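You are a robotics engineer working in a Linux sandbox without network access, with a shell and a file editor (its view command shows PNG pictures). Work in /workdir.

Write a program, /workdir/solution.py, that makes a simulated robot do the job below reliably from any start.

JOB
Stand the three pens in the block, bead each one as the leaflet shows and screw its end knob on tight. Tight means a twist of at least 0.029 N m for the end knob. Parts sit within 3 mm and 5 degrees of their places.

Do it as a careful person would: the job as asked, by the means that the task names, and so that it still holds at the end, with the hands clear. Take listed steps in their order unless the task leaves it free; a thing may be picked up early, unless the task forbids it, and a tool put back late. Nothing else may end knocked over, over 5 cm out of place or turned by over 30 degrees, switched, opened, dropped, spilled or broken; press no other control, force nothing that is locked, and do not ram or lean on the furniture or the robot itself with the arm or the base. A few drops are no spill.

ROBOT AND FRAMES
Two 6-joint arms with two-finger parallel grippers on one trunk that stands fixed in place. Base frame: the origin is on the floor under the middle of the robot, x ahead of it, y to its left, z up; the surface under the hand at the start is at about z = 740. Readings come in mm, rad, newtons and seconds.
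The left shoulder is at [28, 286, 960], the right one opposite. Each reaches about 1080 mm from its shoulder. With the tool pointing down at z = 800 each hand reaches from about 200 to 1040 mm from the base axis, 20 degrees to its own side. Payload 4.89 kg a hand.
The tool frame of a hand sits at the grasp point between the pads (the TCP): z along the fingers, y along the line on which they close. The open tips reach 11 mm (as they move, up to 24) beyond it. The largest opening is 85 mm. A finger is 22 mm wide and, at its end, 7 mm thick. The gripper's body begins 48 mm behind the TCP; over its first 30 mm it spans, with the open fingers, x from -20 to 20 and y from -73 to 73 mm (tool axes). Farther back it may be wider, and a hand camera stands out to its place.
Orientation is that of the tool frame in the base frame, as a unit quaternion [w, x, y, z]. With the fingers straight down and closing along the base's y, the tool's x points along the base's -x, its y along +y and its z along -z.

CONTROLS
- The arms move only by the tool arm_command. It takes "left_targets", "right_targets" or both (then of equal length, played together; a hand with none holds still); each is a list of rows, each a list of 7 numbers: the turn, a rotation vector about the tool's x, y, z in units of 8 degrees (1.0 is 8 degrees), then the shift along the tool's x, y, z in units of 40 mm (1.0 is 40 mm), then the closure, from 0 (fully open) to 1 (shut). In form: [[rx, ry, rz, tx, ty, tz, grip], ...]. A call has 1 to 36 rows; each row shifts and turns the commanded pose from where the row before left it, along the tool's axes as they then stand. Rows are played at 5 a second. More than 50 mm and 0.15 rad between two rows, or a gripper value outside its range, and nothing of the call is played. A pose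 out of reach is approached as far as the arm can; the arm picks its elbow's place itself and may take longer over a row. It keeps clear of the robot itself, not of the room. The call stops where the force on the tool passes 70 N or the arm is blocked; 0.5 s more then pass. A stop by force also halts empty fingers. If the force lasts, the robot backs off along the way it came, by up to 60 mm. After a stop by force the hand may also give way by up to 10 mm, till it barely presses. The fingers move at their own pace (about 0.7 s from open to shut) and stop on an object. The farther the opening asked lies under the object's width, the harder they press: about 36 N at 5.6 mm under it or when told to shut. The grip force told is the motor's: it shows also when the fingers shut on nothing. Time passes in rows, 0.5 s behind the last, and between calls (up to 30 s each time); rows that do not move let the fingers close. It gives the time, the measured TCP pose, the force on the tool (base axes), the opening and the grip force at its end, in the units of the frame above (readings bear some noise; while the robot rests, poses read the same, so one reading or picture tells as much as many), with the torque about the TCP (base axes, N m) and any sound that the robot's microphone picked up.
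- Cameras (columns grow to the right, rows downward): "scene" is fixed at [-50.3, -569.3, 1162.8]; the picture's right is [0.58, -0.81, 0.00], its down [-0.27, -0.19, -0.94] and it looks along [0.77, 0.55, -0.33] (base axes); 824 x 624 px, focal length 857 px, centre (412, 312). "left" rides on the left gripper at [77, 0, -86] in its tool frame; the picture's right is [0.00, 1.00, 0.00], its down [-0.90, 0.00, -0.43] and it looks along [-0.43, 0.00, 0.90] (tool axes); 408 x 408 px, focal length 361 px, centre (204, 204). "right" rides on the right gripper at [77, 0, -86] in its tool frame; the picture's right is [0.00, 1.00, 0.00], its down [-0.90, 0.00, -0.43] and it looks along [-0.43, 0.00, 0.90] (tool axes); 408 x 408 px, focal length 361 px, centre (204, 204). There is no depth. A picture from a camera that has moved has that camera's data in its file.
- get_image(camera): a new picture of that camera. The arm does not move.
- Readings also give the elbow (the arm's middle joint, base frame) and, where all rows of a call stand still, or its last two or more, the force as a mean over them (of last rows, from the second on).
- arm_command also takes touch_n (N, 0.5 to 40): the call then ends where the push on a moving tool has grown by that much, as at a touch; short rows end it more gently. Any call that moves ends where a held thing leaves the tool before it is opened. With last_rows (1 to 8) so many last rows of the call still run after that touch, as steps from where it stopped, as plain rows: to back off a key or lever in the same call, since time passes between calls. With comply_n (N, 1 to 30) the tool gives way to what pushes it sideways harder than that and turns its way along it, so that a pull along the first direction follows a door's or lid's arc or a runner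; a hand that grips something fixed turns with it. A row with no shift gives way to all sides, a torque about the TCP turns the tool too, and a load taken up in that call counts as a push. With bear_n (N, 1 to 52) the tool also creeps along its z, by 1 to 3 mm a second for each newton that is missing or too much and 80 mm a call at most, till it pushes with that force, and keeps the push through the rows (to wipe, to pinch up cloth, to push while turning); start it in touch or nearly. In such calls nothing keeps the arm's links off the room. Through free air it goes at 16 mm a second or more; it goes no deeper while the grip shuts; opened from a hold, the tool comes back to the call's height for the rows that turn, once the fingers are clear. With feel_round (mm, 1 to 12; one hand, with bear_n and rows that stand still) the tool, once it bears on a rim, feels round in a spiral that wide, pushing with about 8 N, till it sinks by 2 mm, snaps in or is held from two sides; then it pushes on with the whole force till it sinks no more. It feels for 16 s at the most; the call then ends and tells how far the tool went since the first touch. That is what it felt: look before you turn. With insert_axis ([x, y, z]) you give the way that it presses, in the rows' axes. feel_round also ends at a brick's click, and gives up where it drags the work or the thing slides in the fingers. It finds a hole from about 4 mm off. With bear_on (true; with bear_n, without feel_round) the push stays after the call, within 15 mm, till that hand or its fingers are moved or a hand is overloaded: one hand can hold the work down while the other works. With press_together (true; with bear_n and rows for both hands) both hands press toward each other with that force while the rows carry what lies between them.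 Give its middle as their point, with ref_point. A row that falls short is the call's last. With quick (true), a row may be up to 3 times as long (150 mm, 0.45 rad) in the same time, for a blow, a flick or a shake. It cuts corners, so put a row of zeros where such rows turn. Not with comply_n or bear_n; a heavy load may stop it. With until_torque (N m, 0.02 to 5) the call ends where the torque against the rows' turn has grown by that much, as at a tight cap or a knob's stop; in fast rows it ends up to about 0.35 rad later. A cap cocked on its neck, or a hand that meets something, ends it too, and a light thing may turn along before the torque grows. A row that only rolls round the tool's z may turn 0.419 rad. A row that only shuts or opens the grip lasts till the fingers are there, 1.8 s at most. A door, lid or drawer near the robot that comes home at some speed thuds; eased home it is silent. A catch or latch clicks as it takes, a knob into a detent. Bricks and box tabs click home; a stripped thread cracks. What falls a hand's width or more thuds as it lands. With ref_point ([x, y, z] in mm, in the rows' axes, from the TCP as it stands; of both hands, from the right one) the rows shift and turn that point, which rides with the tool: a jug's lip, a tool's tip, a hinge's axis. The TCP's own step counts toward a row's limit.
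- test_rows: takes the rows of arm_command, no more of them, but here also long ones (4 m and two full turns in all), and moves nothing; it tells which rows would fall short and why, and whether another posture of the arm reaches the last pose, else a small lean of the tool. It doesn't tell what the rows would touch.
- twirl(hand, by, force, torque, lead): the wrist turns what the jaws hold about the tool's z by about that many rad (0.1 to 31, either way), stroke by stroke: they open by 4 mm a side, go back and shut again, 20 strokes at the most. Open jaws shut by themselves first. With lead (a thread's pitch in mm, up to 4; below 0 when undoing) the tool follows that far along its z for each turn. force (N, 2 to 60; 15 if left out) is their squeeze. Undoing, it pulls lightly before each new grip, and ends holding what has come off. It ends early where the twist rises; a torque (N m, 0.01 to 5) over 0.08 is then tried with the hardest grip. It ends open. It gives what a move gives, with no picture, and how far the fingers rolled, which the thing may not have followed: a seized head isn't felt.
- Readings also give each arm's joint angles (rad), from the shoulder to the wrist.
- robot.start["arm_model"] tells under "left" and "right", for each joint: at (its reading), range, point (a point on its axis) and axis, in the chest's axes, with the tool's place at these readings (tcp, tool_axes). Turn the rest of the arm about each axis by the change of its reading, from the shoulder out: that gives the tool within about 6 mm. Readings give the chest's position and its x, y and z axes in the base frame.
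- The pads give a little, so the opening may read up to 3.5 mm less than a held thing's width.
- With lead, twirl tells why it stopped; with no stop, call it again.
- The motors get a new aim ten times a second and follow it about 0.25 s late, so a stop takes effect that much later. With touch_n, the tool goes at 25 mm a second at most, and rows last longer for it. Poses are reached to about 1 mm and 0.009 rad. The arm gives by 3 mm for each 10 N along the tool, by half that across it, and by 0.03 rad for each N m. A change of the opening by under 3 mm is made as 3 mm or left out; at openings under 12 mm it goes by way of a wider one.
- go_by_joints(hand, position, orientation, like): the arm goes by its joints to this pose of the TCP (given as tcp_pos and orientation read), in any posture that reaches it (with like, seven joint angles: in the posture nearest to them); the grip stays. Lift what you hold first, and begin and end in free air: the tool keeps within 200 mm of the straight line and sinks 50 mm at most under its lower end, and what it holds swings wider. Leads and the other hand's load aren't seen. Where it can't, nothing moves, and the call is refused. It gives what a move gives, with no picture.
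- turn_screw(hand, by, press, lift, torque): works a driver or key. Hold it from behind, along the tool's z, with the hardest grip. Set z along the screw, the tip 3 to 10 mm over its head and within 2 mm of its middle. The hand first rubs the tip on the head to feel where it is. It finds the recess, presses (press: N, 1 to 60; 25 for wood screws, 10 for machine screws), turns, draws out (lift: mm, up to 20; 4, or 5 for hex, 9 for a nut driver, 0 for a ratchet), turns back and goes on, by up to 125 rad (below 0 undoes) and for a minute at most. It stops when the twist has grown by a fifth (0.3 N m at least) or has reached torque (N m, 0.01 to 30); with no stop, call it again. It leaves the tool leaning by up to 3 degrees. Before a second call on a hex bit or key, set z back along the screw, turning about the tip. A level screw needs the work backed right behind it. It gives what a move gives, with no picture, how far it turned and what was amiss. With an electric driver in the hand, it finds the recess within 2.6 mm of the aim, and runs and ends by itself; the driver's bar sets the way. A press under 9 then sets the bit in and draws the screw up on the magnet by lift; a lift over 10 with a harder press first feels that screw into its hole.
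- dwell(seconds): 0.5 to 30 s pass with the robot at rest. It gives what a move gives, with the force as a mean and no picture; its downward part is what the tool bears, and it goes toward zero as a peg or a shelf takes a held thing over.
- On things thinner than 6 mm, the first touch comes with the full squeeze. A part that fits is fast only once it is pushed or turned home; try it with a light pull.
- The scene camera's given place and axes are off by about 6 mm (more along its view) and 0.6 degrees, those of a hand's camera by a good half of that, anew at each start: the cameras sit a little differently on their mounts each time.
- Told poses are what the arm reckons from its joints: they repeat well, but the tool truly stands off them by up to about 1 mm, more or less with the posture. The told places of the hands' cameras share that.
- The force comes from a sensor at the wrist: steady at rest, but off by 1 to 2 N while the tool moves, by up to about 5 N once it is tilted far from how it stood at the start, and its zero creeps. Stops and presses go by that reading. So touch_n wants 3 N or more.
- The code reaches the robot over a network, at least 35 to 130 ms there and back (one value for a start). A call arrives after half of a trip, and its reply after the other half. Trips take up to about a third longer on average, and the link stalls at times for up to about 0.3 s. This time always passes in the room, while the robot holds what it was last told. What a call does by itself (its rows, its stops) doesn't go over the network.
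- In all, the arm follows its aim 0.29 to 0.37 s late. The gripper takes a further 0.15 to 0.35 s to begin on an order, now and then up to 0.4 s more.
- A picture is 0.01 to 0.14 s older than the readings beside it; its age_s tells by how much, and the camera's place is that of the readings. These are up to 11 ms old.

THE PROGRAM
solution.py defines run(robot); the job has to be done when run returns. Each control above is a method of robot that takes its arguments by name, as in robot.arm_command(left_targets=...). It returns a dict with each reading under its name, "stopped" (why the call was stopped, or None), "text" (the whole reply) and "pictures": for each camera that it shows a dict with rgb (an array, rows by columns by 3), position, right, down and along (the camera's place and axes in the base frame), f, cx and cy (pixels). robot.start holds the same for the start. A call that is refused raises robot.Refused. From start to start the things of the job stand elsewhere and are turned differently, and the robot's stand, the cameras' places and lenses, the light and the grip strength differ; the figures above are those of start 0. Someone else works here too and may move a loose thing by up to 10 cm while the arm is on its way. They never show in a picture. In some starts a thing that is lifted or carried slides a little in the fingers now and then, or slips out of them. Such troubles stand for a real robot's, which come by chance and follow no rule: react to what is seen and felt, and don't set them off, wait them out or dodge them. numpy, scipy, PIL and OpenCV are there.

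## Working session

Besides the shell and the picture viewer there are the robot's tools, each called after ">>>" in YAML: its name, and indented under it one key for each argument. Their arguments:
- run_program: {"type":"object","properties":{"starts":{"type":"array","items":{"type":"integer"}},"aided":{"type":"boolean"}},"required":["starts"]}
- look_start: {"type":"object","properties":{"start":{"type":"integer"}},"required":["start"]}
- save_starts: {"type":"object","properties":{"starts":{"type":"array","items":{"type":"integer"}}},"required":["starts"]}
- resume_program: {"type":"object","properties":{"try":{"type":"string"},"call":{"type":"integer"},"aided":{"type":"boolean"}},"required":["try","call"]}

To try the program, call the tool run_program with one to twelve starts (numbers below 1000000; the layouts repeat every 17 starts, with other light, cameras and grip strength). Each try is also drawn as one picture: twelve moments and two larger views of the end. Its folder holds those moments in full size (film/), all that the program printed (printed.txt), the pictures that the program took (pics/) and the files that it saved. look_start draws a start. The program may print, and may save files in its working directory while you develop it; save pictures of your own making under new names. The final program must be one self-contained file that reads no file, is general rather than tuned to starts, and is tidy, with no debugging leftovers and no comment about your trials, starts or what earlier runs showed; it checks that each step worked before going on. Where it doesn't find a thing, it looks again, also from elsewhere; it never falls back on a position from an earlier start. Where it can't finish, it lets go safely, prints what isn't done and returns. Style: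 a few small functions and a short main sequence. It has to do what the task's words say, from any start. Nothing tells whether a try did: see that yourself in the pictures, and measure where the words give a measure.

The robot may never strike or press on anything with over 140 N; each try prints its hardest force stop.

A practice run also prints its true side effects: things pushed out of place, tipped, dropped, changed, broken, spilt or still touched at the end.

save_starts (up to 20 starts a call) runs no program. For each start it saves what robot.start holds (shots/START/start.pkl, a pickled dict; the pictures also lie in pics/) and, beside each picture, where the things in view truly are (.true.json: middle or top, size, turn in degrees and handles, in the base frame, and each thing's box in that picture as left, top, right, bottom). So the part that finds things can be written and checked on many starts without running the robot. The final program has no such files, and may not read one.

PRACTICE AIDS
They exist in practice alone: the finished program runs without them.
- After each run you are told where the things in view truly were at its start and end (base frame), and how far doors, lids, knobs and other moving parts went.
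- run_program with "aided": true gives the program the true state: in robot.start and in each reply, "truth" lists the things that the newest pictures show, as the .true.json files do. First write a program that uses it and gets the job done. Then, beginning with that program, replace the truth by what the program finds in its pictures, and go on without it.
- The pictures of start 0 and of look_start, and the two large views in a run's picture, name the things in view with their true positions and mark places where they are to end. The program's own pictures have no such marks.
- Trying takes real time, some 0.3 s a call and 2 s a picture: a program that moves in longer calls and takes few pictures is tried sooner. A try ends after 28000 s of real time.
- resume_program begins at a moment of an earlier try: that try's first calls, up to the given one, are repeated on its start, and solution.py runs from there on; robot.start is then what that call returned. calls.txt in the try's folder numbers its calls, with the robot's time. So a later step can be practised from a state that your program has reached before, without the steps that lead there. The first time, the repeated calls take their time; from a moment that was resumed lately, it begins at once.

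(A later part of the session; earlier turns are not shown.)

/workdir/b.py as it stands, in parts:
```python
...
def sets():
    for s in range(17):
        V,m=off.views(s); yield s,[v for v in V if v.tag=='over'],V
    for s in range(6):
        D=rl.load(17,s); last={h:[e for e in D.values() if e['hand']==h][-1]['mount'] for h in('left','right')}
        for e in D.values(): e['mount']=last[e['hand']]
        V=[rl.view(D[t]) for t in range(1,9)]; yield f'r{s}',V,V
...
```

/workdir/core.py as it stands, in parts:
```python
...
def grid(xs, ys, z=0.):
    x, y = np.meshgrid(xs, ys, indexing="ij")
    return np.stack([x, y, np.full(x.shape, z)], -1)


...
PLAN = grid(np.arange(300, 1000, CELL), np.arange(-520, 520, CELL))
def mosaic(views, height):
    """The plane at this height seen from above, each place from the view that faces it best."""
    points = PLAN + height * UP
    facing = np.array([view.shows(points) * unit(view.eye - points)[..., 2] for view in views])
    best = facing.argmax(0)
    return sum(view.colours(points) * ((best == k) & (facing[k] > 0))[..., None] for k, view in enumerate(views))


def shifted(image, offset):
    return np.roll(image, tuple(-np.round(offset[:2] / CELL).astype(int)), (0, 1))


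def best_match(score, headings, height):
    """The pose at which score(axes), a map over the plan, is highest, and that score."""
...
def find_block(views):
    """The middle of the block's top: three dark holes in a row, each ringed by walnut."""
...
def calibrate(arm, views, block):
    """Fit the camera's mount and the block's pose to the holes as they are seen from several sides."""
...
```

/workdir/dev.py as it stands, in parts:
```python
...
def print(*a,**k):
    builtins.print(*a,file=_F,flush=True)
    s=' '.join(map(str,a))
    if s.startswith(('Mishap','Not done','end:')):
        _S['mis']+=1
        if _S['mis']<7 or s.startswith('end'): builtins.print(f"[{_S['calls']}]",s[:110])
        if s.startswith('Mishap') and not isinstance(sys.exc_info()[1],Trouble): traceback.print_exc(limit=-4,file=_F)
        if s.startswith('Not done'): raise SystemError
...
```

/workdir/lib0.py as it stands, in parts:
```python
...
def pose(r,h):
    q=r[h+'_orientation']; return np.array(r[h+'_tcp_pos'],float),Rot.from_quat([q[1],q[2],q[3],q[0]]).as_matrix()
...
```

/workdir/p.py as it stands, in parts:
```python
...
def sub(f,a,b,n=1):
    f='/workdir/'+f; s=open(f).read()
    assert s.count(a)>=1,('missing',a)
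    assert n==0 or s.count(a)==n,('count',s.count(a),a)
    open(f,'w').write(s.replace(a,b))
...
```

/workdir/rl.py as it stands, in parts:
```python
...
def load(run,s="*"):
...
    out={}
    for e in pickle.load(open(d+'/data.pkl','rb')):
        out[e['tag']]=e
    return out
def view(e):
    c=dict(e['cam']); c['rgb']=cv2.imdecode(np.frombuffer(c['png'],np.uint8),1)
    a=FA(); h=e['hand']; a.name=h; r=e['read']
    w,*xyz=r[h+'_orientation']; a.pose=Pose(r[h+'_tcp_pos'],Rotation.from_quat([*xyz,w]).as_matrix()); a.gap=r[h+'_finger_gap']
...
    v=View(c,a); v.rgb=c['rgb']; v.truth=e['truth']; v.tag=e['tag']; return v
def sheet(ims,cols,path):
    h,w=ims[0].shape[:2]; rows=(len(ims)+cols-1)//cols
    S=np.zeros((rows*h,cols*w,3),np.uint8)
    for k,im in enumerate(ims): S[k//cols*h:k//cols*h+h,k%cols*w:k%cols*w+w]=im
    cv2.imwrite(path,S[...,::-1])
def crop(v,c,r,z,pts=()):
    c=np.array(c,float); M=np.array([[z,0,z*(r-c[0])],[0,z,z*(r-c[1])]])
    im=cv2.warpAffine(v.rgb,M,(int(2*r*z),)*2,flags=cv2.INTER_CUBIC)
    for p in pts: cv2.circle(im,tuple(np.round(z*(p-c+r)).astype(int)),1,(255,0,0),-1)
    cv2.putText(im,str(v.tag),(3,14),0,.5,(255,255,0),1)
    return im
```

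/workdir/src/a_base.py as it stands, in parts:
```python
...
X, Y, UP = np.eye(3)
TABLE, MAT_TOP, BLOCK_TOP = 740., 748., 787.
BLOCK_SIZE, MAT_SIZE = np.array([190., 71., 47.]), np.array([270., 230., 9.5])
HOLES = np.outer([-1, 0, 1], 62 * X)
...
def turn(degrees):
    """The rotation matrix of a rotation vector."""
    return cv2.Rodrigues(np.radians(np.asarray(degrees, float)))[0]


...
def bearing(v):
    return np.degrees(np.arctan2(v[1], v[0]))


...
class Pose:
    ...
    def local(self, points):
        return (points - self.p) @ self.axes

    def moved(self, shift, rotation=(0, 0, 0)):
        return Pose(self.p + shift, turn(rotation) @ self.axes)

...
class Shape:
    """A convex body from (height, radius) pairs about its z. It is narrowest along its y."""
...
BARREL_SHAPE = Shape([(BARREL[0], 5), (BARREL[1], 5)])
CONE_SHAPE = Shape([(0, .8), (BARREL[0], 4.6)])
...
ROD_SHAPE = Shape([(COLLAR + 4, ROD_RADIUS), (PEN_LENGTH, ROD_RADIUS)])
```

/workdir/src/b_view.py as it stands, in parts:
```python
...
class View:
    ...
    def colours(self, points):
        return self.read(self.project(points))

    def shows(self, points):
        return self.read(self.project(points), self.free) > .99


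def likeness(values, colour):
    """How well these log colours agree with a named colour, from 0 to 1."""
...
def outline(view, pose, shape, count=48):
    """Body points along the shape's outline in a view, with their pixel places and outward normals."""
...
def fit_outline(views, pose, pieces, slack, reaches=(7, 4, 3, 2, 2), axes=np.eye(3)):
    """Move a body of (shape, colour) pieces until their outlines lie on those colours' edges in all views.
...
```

```bash
cd /workdir && cat dev.py mk.py p.py rl.py mv.py
```

```text
# ---- development hooks
import pickle, functools, traceback, time, builtins, sys
_S=dict(n=0,truth={},log=[],clock=0,scene=None,calls=0,mis=0)
_F=open('log.txt','w')
def print(*a,**k):
    builtins.print(*a,file=_F,flush=True)
    s=' '.join(map(str,a))
    if s.startswith(('Mishap','Not done','end:')):
        _S['mis']+=1
        if _S['mis']<7 or s.startswith('end'): builtins.print(f"[{_S['calls']}]",s[:110])
        if s.startswith('Mishap') and not isinstance(sys.exc_info()[1],Trouble): traceback.print_exc(limit=-4,file=_F)
        if s.startswith('Not done'): raise SystemError
def _fmt(x):
    if isinstance(x,Pose): return f"P({np.round(x.p,1).tolist()} sl{slant(x.z):.1f} b{bearing(x.z):.0f})"
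    if isinstance(x,Arm): return x.name[0].upper()
    if isinstance(x,np.ndarray): return str(np.round(x,1).tolist()) if x.size<7 else '[..]'
    if isinstance(x,(tuple,list)): return '('+','.join(_fmt(y) for y in x[:4] if not isinstance(y,View))+')'
    if isinstance(x,(float,np.floating)): return f'{x:.3f}'
    if isinstance(x,(Scene,View)): return ''
    return str(x)
def _truth(p):
    T=_S['truth'].get('last')
    if not T: return ''
    t=min(T,key=lambda t:np.linalg.norm(np.array(t['centre'])-p))
    return f" true {t['name']} d{np.round(p-t['centre'],1).tolist()} T{t['tilt']}"
def _wrap(name,before=False):
    f=globals()[name]
    @functools.wraps(f)
    def g(*a,**k):
        if before: print(f"[{_S['calls']} t{_S['clock']:.0f} pic{_S['n']}] {name}",' '.join(map(_fmt,a)))
        _S['qs']=[]
        try: r=f(*a,**k)
        except Trouble as e:
            if not before: print(f"  [{_S['calls']} pic{_S['n']}] !{name}: {e} q{max(_S['qs'][1:] or [0]):.2f}")
            raise
        if not before:
            x=_truth(r.p) if name=='measure_part' else _truth(r(67.5*UP)) if name in('measure_pen','measure_rod') else ''
            if name=='measure_rod': x=' top '+_fmt(r(135*UP))+x
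            if name=='presence': x=' '+a[1]+str(len(a[0]))
            if name=='check_grip': x=' '+_fmt(a[0].load.pose)
            q=f" q{max(_S['qs'][name=='measure_part':]):.2f}" if _S['qs'] else ''
            print(f"  [pic{_S['n']}] {name} {_fmt(r)}{q}{x}")
        return r
    if name=='presence':
        def g(*a):
            r=f(*a); print(f"  [pic{_S['n']}] presence {a[1]} {len(a[0])} {r:.3f}"); return r
    globals()[name]=g
_fo=fit_outline
def fit_outline(*a,**k):
    r=_fo(*a,**k); _S.setdefault('qs',[]).append(r[1]); return r
for _n in('stand_pen','thread_part','screw_knob','set_down','survey','take','turn_tight','withdraw'): _wrap(_n,True)
for _n in('measure_part','measure_pen','measure_rod','find_block','find_mat','heart_side','sight_pen','presence','slippage','check_grip','barrel_hold'): _wrap(_n)
class _Robot:
    def __init__(s,r): s.r=r; s.start=r.start; s.Refused=r.Refused; s.last=r.start
    def get_image(s,camera):
        r=s.r.get_image(camera=camera); _S['calls']+=1; _S['n']+=1
        if 'truth' in r: _S['truth']['last']=r['truth']
        c=dict(r['pictures'][camera]); c['png']=cv2.imencode('.png',c.pop('rgb'))[1].tobytes()
        arm=[a for a in _S['scene'].arms if a.name==camera][0]
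        _S['log'].append(dict(cam=c,hand=camera,tag=_S['n'],truth=r.get('truth'),mount=(arm.mount.p,arm.mount.axes),load=arm.load and (arm.load.kind,arm.load.pose.p,arm.load.pose.axes),
            read={k:v for k,v in s.last.items() if k not in('pictures','truth','text')}))
        if arm.load and r.get('truth'):
            q=arm.pose@arm.load.pose; ispen=arm.load.kind not in SHAPES; m=q(67.5*UP) if ispen else q.p
            t=min(r['truth'],key=lambda t:np.linalg.norm(np.array(t['centre'])-m)); d=(t['centre']-m)@arm.pose.axes
            if np.linalg.norm(d)>2.8 or abs((t['tilt']-slant(q.z)+90)%180-90)>5.5: print(f"  [pic{_S['n']}] HELD {t['name']} off{np.round(d,1).tolist()} T{t['tilt']} exp{slant(q.z):.0f} gap{arm.gap}")
        return r
    def _call(s,name,**k):
        r=getattr(s.r,name)(**k); _S['calls']+=1; _S['clock']=r['clock']; s.last=r
        h='left' if 'left_targets' in k else 'right'
        extra=[l[:130] for l in r['text'].split('\n') if l and not l.startswith(('left','right','clock','chest','stops so far'))]
        if extra or _S.get('loud'):
            print(f"    <{_S['calls']}> {h[0]} {r[h+'_tcp_pos']} F{r[h+'_ft_force']} Tz{r[h+'_ft_torque'][2]} g{r[h+'_finger_gap']} j{r[h+'_joint angles'][6]}",*extra)
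        return r
    def arm_command(s,**k): return s._call('arm_command',**k)
_init=Scene.__init__
def _si(s,robot): _init(s,robot); _S['scene']=s
Scene.__init__=_si
_tg=turn_tight
def turn_tight(*a,**k):
    _S['loud']=1
    try: return _tg(*a,**k)
    finally: _S['loud']=0
_go=Arm.go
def _g(s,*stops):
    a0=s.aim
    try: return _go(s,*stops)
    except Trouble as e:
        print('   GO',s.name,'from',_fmt(a0),'to',_fmt(stops[-1]),'at',_fmt(s.pose),'rot',np.round(rotation_vector(s.pose.axes@stops[-1].axes.T),1),'J',s.robot.last[s.name+'_joint angles']); raise
Arm.go=_g
_run=run
def run(robot):
    t=time.process_time()
    try: _run(_Robot(robot))
    except Exception: traceback.print_exc(limit=-2,file=_F)
    pickle.dump(_S['log'],open('data.pkl','wb'))
    print('end: clock',_S['clock'],'calls',_S['calls'],'pics',_S['n'],'cpu %.0f'%(time.process_time()-t),'tight',len(_S['scene'].tight))
import glob,sys
s=''.join(open(f).read() for f in sorted(glob.glob('/workdir/src/[a-y]_*.py')))
open('/workdir/core.py','w').write(s)
if len(sys.argv)>1:
    open('/workdir/solution.py','w').write(s+''.join('\n\n'+open(f).read() for f in sys.argv[1:] if f!='final'))
import re,sys
def sub(f,a,b,n=1):
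    f='/workdir/'+f; s=open(f).read()
    assert s.count(a)>=1,('missing',a)
    assert n==0 or s.count(a)==n,('count',s.count(a),a)
    open(f,'w').write(s.replace(a,b))
def fn(f,name,new):
    """replace a top-level function or a method"""
    f='/workdir/'+f; s=open(f).read()
    m=re.search(r'^( *)def '+name+r'\(.*?(?=\n+(?:\1(?:def |@|class |# ---)|[^\s\n])|\Z)',s,re.S|re.M)
    assert m,name
    open(f,'w').write(s[:m.start()]+new.strip('\n')+('\n' if m.end()==len(s) else '')+s[m.end():])
import pickle,cv2,numpy as np,glob
from core import *
class FA: pass
def load(run,s="*"):
    d=glob.glob(f'/workdir/runs/{run:03d}_start{s}')[0]
    out={}
    for e in pickle.load(open(d+'/data.pkl','rb')):
        out[e['tag']]=e
    return out
def view(e):
    c=dict(e['cam']); c['rgb']=cv2.imdecode(np.frombuffer(c['png'],np.uint8),1)
    a=FA(); h=e['hand']; a.name=h; r=e['read']
    w,*xyz=r[h+'_orientation']; a.pose=Pose(r[h+'_tcp_pos'],Rotation.from_quat([*xyz,w]).as_matrix()); a.gap=r[h+'_finger_gap']
    a.mount=Pose(*e['mount']); a.load=e['load'] and Load(e['load'][0],Pose(*e['load'][1:]),None)
    v=View(c,a); v.rgb=c['rgb']; v.truth=e['truth']; v.tag=e['tag']; return v
def sheet(ims,cols,path):
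    h,w=ims[0].shape[:2]; rows=(len(ims)+cols-1)//cols
    S=np.zeros((rows*h,cols*w,3),np.uint8)
    for k,im in enumerate(ims): S[k//cols*h:k//cols*h+h,k%cols*w:k%cols*w+w]=im
    cv2.imwrite(path,S[...,::-1])
def crop(v,c,r,z,pts=()):
    c=np.array(c,float); M=np.array([[z,0,z*(r-c[0])],[0,z,z*(r-c[1])]])
    im=cv2.warpAffine(v.rgb,M,(int(2*r*z),)*2,flags=cv2.INTER_CUBIC)
    for p in pts: cv2.circle(im,tuple(np.round(z*(p-c+r)).astype(int)),1,(255,0,0),-1)
    cv2.putText(im,str(v.tag),(3,14),0,.5,(255,255,0),1)
    return im
import sys,pickle,glob,numpy as np
def moves(run,s):
    D=pickle.load(open(glob.glob(f'/workdir/runs/{run:03d}_start{s}')[0]+'/data.pkl','rb'))
    known=[]
    for e in D:
        for t in e['truth'] or []:
            c=np.array(t['centre'])
            if not any(k[0]==t['name'] and np.linalg.norm(k[1]-c)<1.9 for k in known):
                if e['tag']>8 and c[2]<775: print(' pic',e['tag'],t['name'],c.astype(int).tolist(),'T',t['tilt'],'hand',np.round(e['read'][e['hand']+'_tcp_pos']).astype(int).tolist())
                known.append((t['name'],c))
if __name__=='__main__':
    for s in sys.argv[2:]: print('==',s); moves(int(sys.argv[1]),int(s))
```

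```bash
cd /workdir && ls runs && cat > t1.py <<'E'
from rl import *
ims=[]
for run,s in [(17,'*'),(18,1),(18,2),(18,3),(18,5),(18,7)]:
    D=load(run,s); last=None
    for k,e in D.items():
        if e['load'] and 'pen' in e['load'][0] and (last is None or k>last+1):
            v=view(e); pen=v.tool@v.arm.load.pose
            pts=np.vstack([outline(v,pen,sh)[1] for sh in (BARREL_SHAPE,CONE_SHAPE,ROD_SHAPE)])
            ims.append(crop(v,(204,204),204,1,pts)); print(run,s,k,e['load'][0],np.round(v.arm.load.pose.p,1),np.round(v.arm.load.pose.z,2))
        if e['load'] and 'pen' in e['load'][0]: last=k
sheet(ims[:12],4,'v/a.png')
E
python t1.py
```

```text
002_start0
003_start0
004_start0
005_start0
006_start0
007_start0
008_start0
009_start0
010_start0
011_start0
012_start0
012_start1
012_start2
012_start3
012_start4
012_start5
012_start6
012_start7
012_start8
013_start10
013_start11
013_start12
013_start13
013_start14
013_start15
013_start16
013_start9
014_start0
015_start0
016_start0
017_start0
017_start1
017_start2
017_start3
017_start4
017_start5
018_start1
018_start2
018_start3
018_start4
018_start5
018_start7
17 * 27 pink pen [47.7  0.2 44. ] [-0.87 -0.   -0.5 ]
17 * 36 teal pen [46.5 -0.5 44.2] [-0.87  0.   -0.5 ]
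18 1 27 pink pen [47.3  0.5 43.7] [-0.87 -0.   -0.49]
18 1 56 pink pen [46.4 -0.2 44.2] [-0.87  0.   -0.5 ]
18 1 85 pink pen [47.4  0.1 43.6] [-0.87  0.   -0.5 ]
18 1 114 pink pen [47.   0.7 43.5] [-0.87 -0.   -0.5 ]
18 1 143 pink pen [46.6 -0.2 43.8] [-0.86 -0.   -0.5 ]
18 1 173 pink pen [46.5  0.1 43.4] [-0.87 -0.   -0.5 ]
18 2 26 pink pen [47.6  0.4 43.4] [-0.87 -0.   -0.5 ]
18 2 55 pink pen [46.8 -0.4 44. ] [-0.87  0.   -0.5 ]
18 2 84 pink pen [47.  -0.1 44.2] [-0.87 -0.   -0.5 ]
18 2 113 pink pen [46.6  0.4 44.2] [-0.87 -0.   -0.5 ]
18 2 142 pink pen [47.3  0.1 43.7] [-0.87  0.   -0.5 ]
18 2 171 pink pen [47.2 -0.5 43.4] [-0.87 -0.   -0.5 ]
18 3 25 pink pen [47.5  0.1 44.2] [-0.87 -0.   -0.5 ]
18 3 53 pink pen [46.5  0.7 43.6] [-0.87 -0.   -0.5 ]
18 3 81 pink pen [46.8 -0.2 44.4] [-0.86 -0.   -0.5 ]
18 3 109 pink pen [46.3  0.2 44.2] [-0.87 -0.   -0.5 ]
18 3 137 pink pen [46.3  0.3 43.5] [-0.87 -0.   -0.5 ]
18 5 25 pink pen [46.4 -0.2 44.2] [-0.86 -0.   -0.5 ]
18 5 53 pink pen [47.1 -0.9 43.2] [-0.87 -0.   -0.5 ]
18 5 81 pink pen [47.3 -0.2 43.9] [-0.87  0.   -0.5 ]
18 5 109 pink pen [46.9  0.1 44.3] [-0.87 -0.   -0.5 ]
18 5 137 pink pen [47.3  0.8 43.5] [-0.87 -0.   -0.5 ]
18 5 165 pink pen [46.9 -0.1 43.3] [-0.87 -0.   -0.5 ]
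18 7 27 pink pen [46.8 -0.4 44. ] [-0.87 -0.   -0.5 ]
18 7 57 pink pen [47.2 -0.1 44.7] [-0.87 -0.   -0.5 ]
18 7 87 pink pen [46.9 -0.  44.2] [-0.87 -0.   -0.5 ]
18 7 117 pink pen [46.9 -0.1 44.3] [-0.87 -0.   -0.5 ]
18 7 147 pink pen [46.5  0.6 43.7] [-0.86 -0.   -0.5 ]
18 7 177 pink pen [47.4  0.1 43.7] [-0.86 -0.   -0.5 ]
```

View /workdir/v/a.png

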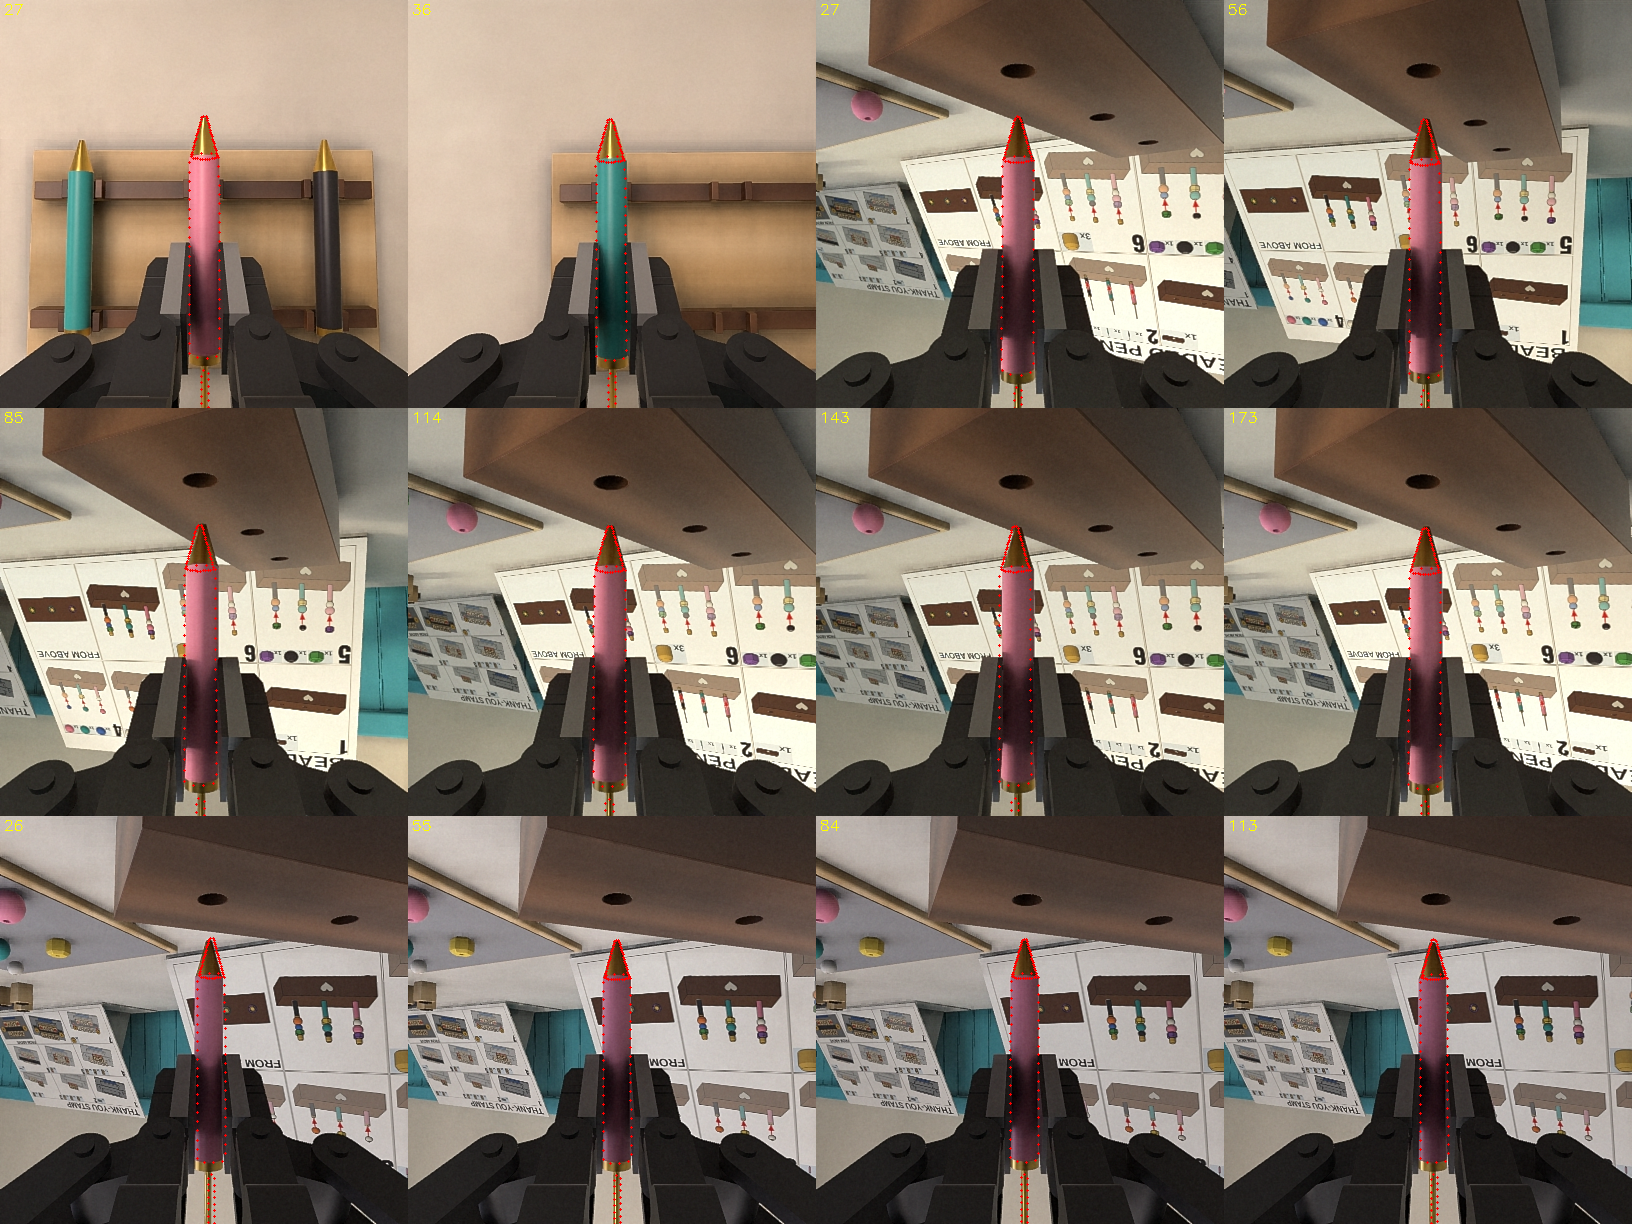

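```bash
cd /workdir && sed -n 1,60p runs/017_start0/log.txt 2>/dev/null | cut -c1-200; ls runs/017_start0 runs/016_start0; python - <<'E'
from rl import *
D=load(17,0)
print(len(D)); print(D[30]['truth'])
E
```

```text
runs/016_start0:
calls.txt
data.pkl
film
film.png
pics
printed.txt
solution.py

runs/017_start0:
calls.txt
data.pkl
film
film.png
pics
printed.txt
solution.py
37
[{'name': 'pen block', 'centre': [653.0, -18.0, 763.0], 'size': [190.0, 71.0, 47.0], 'yaw': 166.0, 'tilt': 0, 'foot_top_z': [740.0, 787.0]}, {'name': 'beadable pen', 'centre': [713.0, -34.0, 814.0], 'size': [10.0, 10.0, 135.0], 'yaw': -144.0, 'tilt': 0, 'foot_top_z': [747.0, 882.0]}, {'name': 'small bead', 'centre': [631.0, -261.0, 755.0], 'size': [16.0, 16.0, 14.0], 'yaw': -70.0, 'tilt': 0, 'foot_top_z': [748.0, 762.0]}, {'name': 'large bead', 'centre': [495.0, -174.0, 757.0], 'size': [20.0, 20.0, 18.0], 'yaw': 115.0, 'tilt': 0, 'foot_top_z': [748.0, 766.0]}, {'name': 'hexagon bead', 'centre': [581.0, -282.0, 755.0], 'size': [20.0, 17.0, 14.0], 'yaw': 91.0, 'tilt': 0, 'foot_top_z': [748.0, 762.0]}, {'name': 'beadable pen', 'centre': [669.0, 214.0, 761.0], 'size': [10.0, 10.0, 135.0], 'yaw': -95.0, 'tilt': 90, 'foot_top_z': [755.0, 767.0]}, {'name': 'hexagon bead', 'centre': [651.0, -120.0, 755.0], 'size': [20.0, 17.0, 14.0], 'yaw': -128.0, 'tilt': 0, 'foot_top_z': [748.0, 762.0]}, {'name': 'large bead', 'centre': [581.0, -222.0, 757.0], 'size': [20.0, 20.0, 18.0], 'yaw': 91.0, 'tilt': 0, 'foot_top_z': [748.0, 766.0]}, {'name': 'small bead', 'centre': [495.0, -213.0, 755.0], 'size': [16.0, 16.0, 14.0], 'yaw': -108.0, 'tilt': 0, 'foot_top_z': [748.0, 762.0]}, {'name': 'beadable pen', 'centre': [679.0, 319.0, 761.0], 'size': [10.0, 10.0, 135.0], 'yaw': -95.0, 'tilt': 90, 'foot_top_z': [755.0, 767.0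]}, {'name': 'large bead', 'centre': [516.0, -273.0, 757.0], 'size': [20.0, 20.0, 18.0], 'yaw': 33.0, 'tilt': 0, 'foot_top_z': [748.0, 766.0]}, {'name': 'small bead', 'centre': [567.0, -90.0, 748.0], 'size': [16.0, 16.0, 14.0], 'yaw': 106.0, 'tilt': 138, 'foot_top_z': [735.0, 761.0]}, {'name': 'hexagon bead', 'centre': [494.0, -128.0, 755.0], 'size': [20.0, 17.0, 14.0], 'yaw': -160.0, 'tilt': 0, 'foot_top_z': [748.0, 762.0]}, {'name': 'end knob', 'centre': [460.0, -163.0, 755.0], 'size': [12.0, 12.0, 14.0], 'yaw': 91.0, 'tilt': 0, 'foot_top_z': [748.0, 762.0]}, {'name': 'end knob', 'centre': [461.0, -223.0, 755.0], 'size': [12.0, 12.0, 14.0], 'yaw': 91.0, 'tilt': 0, 'foot_top_z': [748.0, 762.0]}, {'name': 'end knob', 'centre': [461.0, -283.0, 755.0], 'size': [12.0, 12.0, 14.0], 'yaw': 91.0, 'tilt': 0, 'foot_top_z': [748.0, 762.0]}]
```

```bash
cd /workdir && cat > t2.py <<'E'
from rl import *
import sys
BLOCK_SHAPE=Shape([(0,1)]); BLOCK_SHAPE.points=np.array(list(product((-.5,.5),(-.5,.5),(-1,0))))*BLOCK_SIZE
for run,s in [(16,0),(17,1),(17,2),(17,3),(17,4),(17,5),(18,7)]:
    D=load(run,s); V={k:view(e) for k,e in D.items() if k<110}
    for h in ('right','left'):
        own=[v for k,v in V.items() if k<=24 and v.arm.name==h and v.arm.load is None]
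        a=own[0].arm
        for v in own: v.arm=a
        b=find_block([V[k] for k in range(1,9)])
        b=calibrate(a,own,calibrate(a,own,b))
        out=[]
        for name,vs in (('high',own[:4]),('close',own[4:])):
            p,q=fit_outline(vs,b.moved((4,-3,0),3*UP),[(BLOCK_SHAPE,'walnut')],(5,5,.3,0,0,3),(15,10,7,4,3,2,2))
            out.append(f"{name} {np.round(b.local(p.p),1)} {bearing(b.axes.T@p.x):.1f} q{q:.2f}")
        # pen views
        for k in V:
            vs=[V.get(k+i) for i in range(3)]
            if k>24 and all(v and v.arm.name==h and v.tool.p[2]>890 and v.shows(b.p[None]+[0,0,1]) is not None for v in vs) and all(np.min(np.linalg.norm((v.told(146*UP)-b(HOLES))[:,:2],axis=1))<8 for v in vs) and len(out)<5:
                p,q=fit_outline(vs,b.moved((4,-3,0),3*UP),[(BLOCK_SHAPE,'walnut')],(5,5,.3,0,0,3),(15,10,7,4,3,2,2))
                out.append(f"pen{k} {np.round(b.local(p.p),1)} {bearing(b.axes.T@p.x):.1f} q{q:.2f}")
        print(run,s,h[0],' | '.join(out))
E
python t2.py
```

```text
16 0 r high [-0.1  0.1 -0.6] 0.3 q0.28 | close [ 0.  -0.1 -1. ] 0.1 q0.44 | pen47 [-0.5  0.4 -1.3] 0.2 q0.38 | pen53 [-0.2  0.2 -1.4] 0.1 q0.43 | pen59 [-0.5 -0.1 -1.1] 0.3 q0.36
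16 0 l high [-0.2 -0.5 -0.5] 0.1 q0.29 | close [-0.1 -0.1 -0.9] 0.0 q0.42 | pen27 [ 0.   0.4 -0.8] 0.2 q0.40 | pen34 [-0.3 -0.1 -1.5] 0.1 q0.50 | pen41 [-0.  -0.1 -1.5] 0.2 q0.48
17 1 r high [ 1.   2.2 -0.4] 1.8 q0.13 | close [ 0.1  0.3 -0.8] 0.0 q0.53
17 1 l high [ 0.8  0.6 -0.4] 0.1 q0.19 | close [ 0.2  0.4 -0.7] -0.0 q0.38 | pen29 [-0.3 -0.  -2. ] -0.0 q0.47 | pen38 [ 0.4  0.1 -1.3] -0.0 q0.47 | pen47 [ 0.8 -0.2 -1.5] -0.1 q0.41
17 2 r high [ 0.6  0.8 -0.1] 0.9 q0.11 | close [ 0.1 -0.  -0.9] 0.1 q0.54 | pen54 [-0.4 -0.4 -1.8] 0.3 q0.42 | pen55 [-0.4 -0.3 -1.9] 0.3 q0.43 | pen56 [-0.5 -0.3 -1.9] 0.3 q0.42
17 2 l high [ 0.2 -0.3 -0. ] -0.2 q0.29 | close [ 0.1 -0.  -0.8] -0.0 q0.34 | pen28 [ 0.3 -0.3 -1.2] 0.2 q0.40 | pen37 [ 0.  -0.3 -1.1] 0.2 q0.45 | pen46 [-0.  -0.1 -1.1] 0.1 q0.37
17 3 r high [ 1.7 -1.9 -0.1] -0.2 q0.09 | close [ 0.1 -0.3 -0.9] 0.0 q0.49
17 3 l high [-0.2 -1.9 -0.4] 0.1 q0.21 | close [ 0.1 -0.2 -0.9] -0.0 q0.34 | pen27 [-0.1  0.1 -0.9] -0.2 q0.44 | pen36 [ 0.  -0.  -0.9] -0.2 q0.49 | pen45 [ 0.1  0.3 -1.2] -0.0 q0.43
17 4 r high [ 6.2 -0.7 -0.3] -0.4 q0.09 | close [ 0.1 -0.3 -0.9] -0.0 q0.50 | pen58 [ 0.2 -0.1 -1.1] -0.0 q0.38 | pen59 [ 0.1 -0.1 -1.1] 0.0 q0.39 | pen60 [ 0.2  0.  -1.4] -0.0 q0.41
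17 4 l high [-0.1  0.3 -0.9] 0.0 q0.40 | close [ 0.  -0.1 -0.9] 0.0 q0.32 | pen27 [-0.1  0.  -1.4] -0.1 q0.43 | pen36 [ 0.1 -0.1 -1.5] 0.1 q0.51 | pen45 [ 0.1 -0.3 -1.3] -0.1 q0.39
17 5 r high [ 1.6 -0.3 -0.3] -0.1 q0.13 | close [ 0.1 -0.1 -1. ] 0.1 q0.50
17 5 l high [ 0.5 -0.7 -0.2] -0.3 q0.27 | close [ 0.1 -0.3 -0.7] 0.0 q0.31
18 7 r high [ 0.1 -2.  -0.2] -0.1 q0.16 | close [ 0.  -0.6 -0.8] 0.0 q0.48
18 7 l high [-1.2  0.1 -0.3] -0.0 q0.21 | close [ 0.  -0.5 -0.7] 0.1 q0.40
```

```bash
cd /workdir && cat b.py off.py data.py | head -90
```

```text
import off,rl,sys
from core import *
def sets():
    for s in range(17):
        V,m=off.views(s); yield s,[v for v in V if v.tag=='over'],V
    for s in range(6):
        D=rl.load(17,s); last={h:[e for e in D.values() if e['hand']==h][-1]['mount'] for h in('left','right')}
        for e in D.values(): e['mount']=last[e['hand']]
        V=[rl.view(D[t]) for t in range(1,9)]; yield f'r{s}',V,V
def scene(O):
    sc=Scene.__new__(Scene); sc.arms=[]; sc.lying={}; sc.standing={}; sc.filled=set(); sc.loose={k:[] for k in SHAPES}
    T=[t for v in O for t in v.truth if t["name"]=="pen block"][0]; sc.block=Pose(np.array(T["centre"])+24*UP,turn(T["yaw"]*UP)); sc.mat=find_mat(O)
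    corners = np.array(list(product((-.5, .5), repeat=3)))
    sc.back = max(sc.block(corners * BLOCK_SIZE)[:, 0].max(), sc.mat(corners * MAT_SIZE)[:, 0].max()) + 25
    for c in LEAFLET: sc.lying[c]=sight_pen(O,c)
    sc.cradles=[pen.moved((TABLE + 21 - pen.p[2]) * UP) for pen in sc.lying.values()]
    return sc
if __name__=='__main__':
  for s,O,V in sets():
    sc=scene(O); sc.notice(O)
    T=[np.array(t['centre']) for v in O for t in v.truth if t['name']=='small bead']
    out=[]
    for k in('white','black'):
        out.append(' '.join(f"{a:.3f}{'*' if any(np.hypot(*(p-q)[:2])<6 for q in T) else ' '}" for a,p in sc.loose[k][:3]).ljust(22))
    B=[t for v in V for t in v.truth if t['name']=='bead board']
    print(s,*out,B and ((sc.mat.p-B[0]['centre'])[:2],round((bearing(sc.mat.x)-B[0]['yaw']+45)%90-45,1)))
from core import *
from data import load,grid
import pickle,types
def fake(d,mounts):
    h=d['hand']; r=d['read']; q=r[h+'_orientation']
    a=types.SimpleNamespace(pose=Pose(r[h+'_tcp_pos'],Rotation.from_quat([*q[1:],q[0]]).as_matrix()),gap=r[h+'_finger_gap'],mount=Pose((0,0,0)),name=h)
    v=View(d['cam'],a); v.arm=mounts[h]; v.rgb=d['cam']['rgb']; v.tag=d['tag']; v.truth=d['truth']; v.hand=h
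    return v
def views(s,cal=True):
    m={h:types.SimpleNamespace(mount=Pose((0,0,0)),name=h) for h in('left','right')}
    V=[fake(d,m) for d in load(s)]
    if cal:
        C=pickle.load(open('mounts.pkl','rb'))
        for h in m: m[h].mount=Pose(*C[s,h])
    return V,m
def draw(v,pose,shape,r=32,k=4,extra=()):
    c=v.project(pose(shape.points.mean(0)))
    im=cv2.resize(cv2.getRectSubPix(v.rgb,(2*r,2*r),tuple(map(float,c))),None,fx=k,fy=k,interpolation=cv2.INTER_CUBIC)
    _,px,n=outline(v,pose,shape)
    for p in list(px)+[v.project(e) for e in extra]: cv2.circle(im,tuple(np.round((p-c+r)*k-.5).astype(int)),1,(255,0,0),-1)
    return im
import pickle,glob,cv2,numpy as np
def load(s):
    f=glob.glob(f'runs/01[23]_start{s}/data.pkl')[0]
    D=pickle.load(open(f,'rb'))
    for d in D: d['cam']['rgb']=cv2.imdecode(np.frombuffer(d['cam'].pop('png'),'u1'),1)
    return D
def grid(ims,cols,path,scale=1):
    h,w=ims[0].shape[:2]; ims=list(ims)+[np.zeros_like(ims[0])]*(-len(ims)%cols)
    M=np.vstack([np.hstack(ims[i:i+cols]) for i in range(0,len(ims),cols)])
    cv2.imwrite(path,cv2.resize(M,None,fx=scale,fy=scale,interpolation=cv2.INTER_AREA if scale<1 else cv2.INTER_CUBIC)[...,::-1])
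def proj(c,P):
    d=np.asarray(P,float)-c['position']; z=d@c['along']
    return np.stack([c['cx']-.5+c['f']*(d@c['right'])/z,c['cy']-.5+c['f']*(d@c['down'])/z],-1)
def crop(d,P,r=36):
    u,v=proj(d['cam'],P); return cv2.getRectSubPix(d['cam']['rgb'],(2*r,2*r),(float(u),float(v)))
```

```bash
cd /workdir && cat > t3.py <<'E'
from b import *
BLOCK_SHAPE=Shape([(0,1)]); BLOCK_SHAPE.points=np.array(list(product((-.5,.5),(-.5,.5),(-1,0))))*BLOCK_SIZE
def fb(views):
    wood = np.min([np.where(view.shows(PLAN+BLOCK_TOP*UP), likeness(view.colours(PLAN + BLOCK_TOP * UP), "walnut"), 1) for view in views], 0)
    seen = np.any([view.shows(PLAN+BLOCK_TOP*UP) for view in views],0)
    wood = cv2.blur(wood*seen,(3,3))
    marks = grid(np.linspace(-90, 90, 10), (-31, -12, 12, 31)).reshape(-1, 3)
    return best_match(lambda axes: sum(shifted(wood, axes @ d) for d in marks) / len(marks), np.arange(0, 180, 2), BLOCK_TOP),wood
def fb2(views):
    wood = cv2.blur(likeness(mosaic(views,BLOCK_TOP),'walnut'),(3,3))
    marks = grid(np.linspace(-90, 90, 10), (-31, -12, 12, 31)).reshape(-1, 3)
    return best_match(lambda axes: sum(shifted(wood, axes @ d) for d in marks) / len(marks), np.arange(0, 180, 2), BLOCK_TOP),wood
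ims=[]
for s,O,V in sets():
    b=find_block(O); out=[]
    for f in (fb,fb2):
        (p,sc),w=f(O)
        out.append(f"{np.round(b.local(p.p)[:2])} {(bearing(b.axes.T@p.x)+90)%180-90:.0f} s{sc:.2f}")
        if f is fb2:
            p,q=fit_outline(O,p,[(BLOCK_SHAPE,'walnut')],(5,5,0,0,0,3),(15,10,7,4,3,2,2)); out.append(f"{np.round(b.local(p.p)[:2])} {(bearing(b.axes.T@p.x)+90)%180-90:.0f} q{q:.2f}")
            ims.append(np.dstack([(w*255).astype('B')]*3))
    print(s,*out,sep=' | ')
rl.sheet([cv2.resize(i,None,fx=.7,fy=.7) for i in ims[:20]],4,'v/a.png')
E
python t3.py
```

```text
0 | [-2. -0.] 0 s0.70 | [-2. -0.] 0 s0.79 | [-1. -0.] -1 q0.28Traceback (most recent call last):
  File "/workdir/t3.py", line 15, in <module>
    b=find_block(O); out=[]
  File "/workdir/core.py", line 293, in find_block
    raise Trouble("the block is not in sight")
core.Trouble: the block is not in sight
```

```bash
cd /workdir && python - <<'E'
from p import *
sub('t3.py',"b=find_block(O); out=[]","T=[t for v in O for t in v.truth if t['name']=='pen block'][0]; b=Pose(np.array(T['centre'])+24*UP,turn(T['yaw']*UP)); out=[]")
E
python t3.py
```

```text
0 | [-1. -0.] 0 s0.70 | [-1. -0.] 0 s0.79 | [ 0. -0.] -1 q0.28
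1 | [-215.  381.] 80 s0.70 | [-285.  -42.] 82 s0.80 | [-288.  -35.] 82 q0.21
2 | [219. 293.] -40 s0.75 | [219. 293.] -40 s0.75 | [227. 308.] -40 q0.11
3 | [280. 330.] -6 s0.81 | [ 4. 19.] -2 s0.82 | [-0. -0.] 0 q0.17
4 | [-1. -1.] 0 s0.79 | [-3. -1.] 0 s0.87 | [ 1. -0.] 0 q0.30
5 | [-1. -1.] 0 s0.90 | [ 2. -1.] 2 s0.91 | [0. 0.] -0 q0.21
6 | [-0.  1.] 0 s0.55 | [1. 0.] 0 s0.68 | [-1.  1.] 1 q0.35
7 | [1. 2.] 0 s0.86 | [1. 2.] 0 s0.90 | [-1.  0.] -0 q0.15
8 | [-38. 396.] 15 s0.73 | [ 2. -1.] 1 s0.86 | [ 0. -0.] 0 q0.28
9 | [ 118. -373.] 0 s0.65 | [-0.  1.] 0 s0.80 | [ 0. -0.] -1 q0.21
10 | [298. 305.] -39 s0.70 | [1. 1.] 1 s0.84 | [ 1. -0.] 0 q0.33
11 | [1. 0.] 1 s0.89 | [1. 0.] 1 s0.94 | [ 1. -1.] 0 q0.22
12 | [ -33. -455.] -59 s0.83 | [0. 1.] -1 s0.85 | [-0.  1.] -0 q0.39
13 | [-115. -338.] -16 s0.65 | [-1.  1.] 0 s0.70 | [-0.  2.] -1 q0.27
14 | [-1. -1.] -1 s0.65 | [-1. -1.] 1 s0.78 | [-1. -1.] 0 q0.27
15 | [1. 0.] -1 s0.77 | [-2.  1.] -1 s0.81 | [0. 1.] -0 q0.29
16 | [ 0. -1.] 1 s0.86 | [ 0. -1.] 1 s0.90 | [-1.  2.] 0 q0.21
r0 | [ 370. -299.] -78 s0.69 | [1. 0.] 0 s0.81 | [-0.  1.] -1 q0.13
r1 | [-2.  1.] 0 s0.88 | [0. 1.] 0 s0.92 | [1. 2.] 1 q0.16
r2 | [1. 0.] 0 s0.80 | [1. 0.] 0 s0.86 | [-0. -0.] -0 q0.17
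r3 | [1. 5.] 0 s0.95 | [1. 7.] 0 s0.96 | [ 0. -0.] 0 q0.12
r4 | [-1. -1.] 0 s0.83 | [-1. -1.] 0 s0.91 | [ 1. -0.] 1 q0.23
r5 | [-1. -1.] 0 s0.88 | [1. 1.] 0 s0.94 | [0. 1.] -1 q0.14
```

View /workdir/v/a.png

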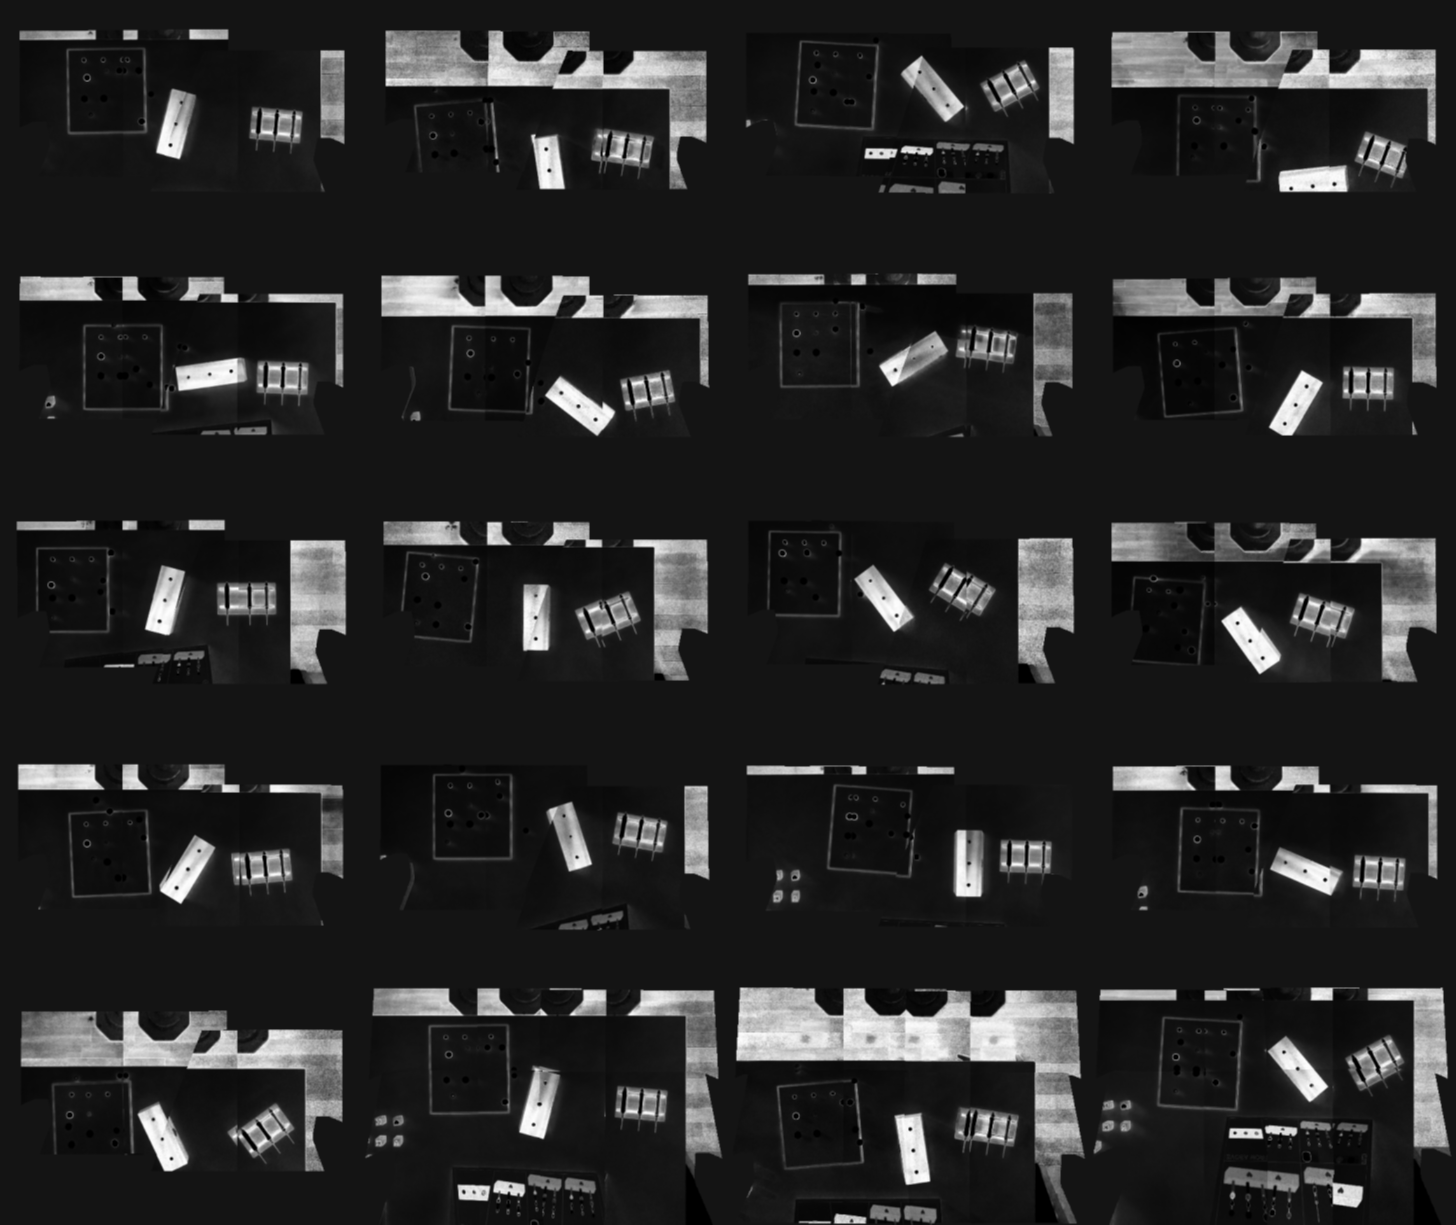

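```bash
cd /workdir && cat > t3.py <<'E'
from b import *
BLOCK_SHAPE=Shape([(0,1)]); BLOCK_SHAPE.points=np.array(list(product((-.5,.5),(-.5,.5),(-1,0))))*BLOCK_SIZE
def fb2(views,kill=None):
    wood = cv2.blur(likeness(mosaic(views,BLOCK_TOP),'walnut'),(3,3))
    inside, border = (grid(np.linspace(-90, 90, 10), ys).reshape(-1, 3) for ys in ((-31, -12, 12, 31), (-52, 52)))
    def score(axes):
        wood_at = lambda marks: sum(shifted(wood, axes @ d) for d in marks) / len(marks)
        r= wood_at(inside) - np.maximum(wood_at(border[::2]), wood_at(border[1::2]))
        if kill is not None: r=r*(np.linalg.norm(PLAN[...,:2]-kill[:2],axis=-1)>100)
        return r
    return best_match(score, np.arange(0, 180, 2), BLOCK_TOP)
for s,O,V in sets():
    T=[t for v in O for t in v.truth if t['name']=='pen block'][0]; b=Pose(np.array(T['centre'])+24*UP,turn(T['yaw']*UP)); out=[]
    p,sc=fb2(O)
    out.append(f"{np.round(b.local(p.p)[:2])} {(bearing(b.axes.T@p.x)+90)%180-90:.0f} s{sc:.2f} 2nd {fb2(O,b.p)[1]:.2f}")
    p,q=fit_outline(O,p,[(BLOCK_SHAPE,'walnut')],(5,5,0,0,0,3),(15,10,7,4,3,2,2)); out.append(f"{np.round(b.local(p.p)[:2])} {(bearing(b.axes.T@p.x)+90)%180-90:.0f} q{q:.2f}")
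    print(s,*out,sep=' | ')
E
time python t3.py
```

```text
0 | [-1. -0.] 0 s0.66 2nd 0.44 | [ 0. -0.] -1 q0.28
1 | [-20.   2.] 0 s0.61 2nd 0.50 | [-15.   1.] 0 q0.12
2 | [219. 293.] -40 s0.66 2nd 0.66 | [227. 308.] -40 q0.11
3 | [ 4. 21.] -4 s0.72 2nd 0.41 | [-1.  7.] -6 q0.08
4 | [-3. -1.] 0 s0.71 2nd 0.63 | [ 1. -0.] 0 q0.30
5 | [ 0. -2.] 2 s0.79 2nd 0.60 | [-0.  0.] -0 q0.21
6 | [-0.  1.] 0 s0.54 2nd 0.34 | [-1.  1.] 1 q0.35
7 | [1. 2.] 0 s0.73 2nd 0.57 | [-1.  0.] -0 q0.15
8 | [0. 0.] 1 s0.69 2nd 0.43 | [ 0. -0.] 0 q0.28
9 | [-0.  1.] 0 s0.66 2nd 0.52 | [ 0. -0.] -1 q0.21
10 | [1. 1.] 1 s0.73 2nd 0.39 | [ 1. -0.] 0 q0.33
11 | [1. 3.] 3 s0.78 2nd 0.43 | [ 1. -1.] 0 q0.22
12 | [ -41. -443.] -59 s0.76 2nd 0.76 | [ -54. -453.] -59 q0.16
13 | [-1.  1.] 0 s0.61 2nd 0.57 | [-0.  2.] -1 q0.27
14 | [-1. -1.] 1 s0.65 2nd 0.38 | [-1. -1.] 0 q0.27
15 | [-2.  1.] -1 s0.71 2nd 0.68 | [0. 1.] -0 q0.29
16 | [ 0. -1.] 1 s0.75 2nd 0.44 | [-1.  2.] 0 q0.21
r0 | [1. 0.] 0 s0.68 2nd 0.60 | [-0.  1.] -1 q0.13
r1 | [0. 1.] 0 s0.80 2nd 0.48 | [1. 2.] 1 q0.16
r2 | [1. 0.] 0 s0.73 2nd 0.63 | [-0. -0.] -0 q0.17
r3 | [-1. 11.] -2 s0.82 2nd 0.41 | [ 0. -0.] 0 q0.12
r4 | [-1. -1.] 0 s0.79 2nd 0.55 | [ 1. -0.] 1 q0.23
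r5 | [-1. -3.] 4 s0.77 2nd 0.58 | [0. 1.] -1 q0.14
real	0m33.230s
user	0m33.338s
sys	0m0.356s
```

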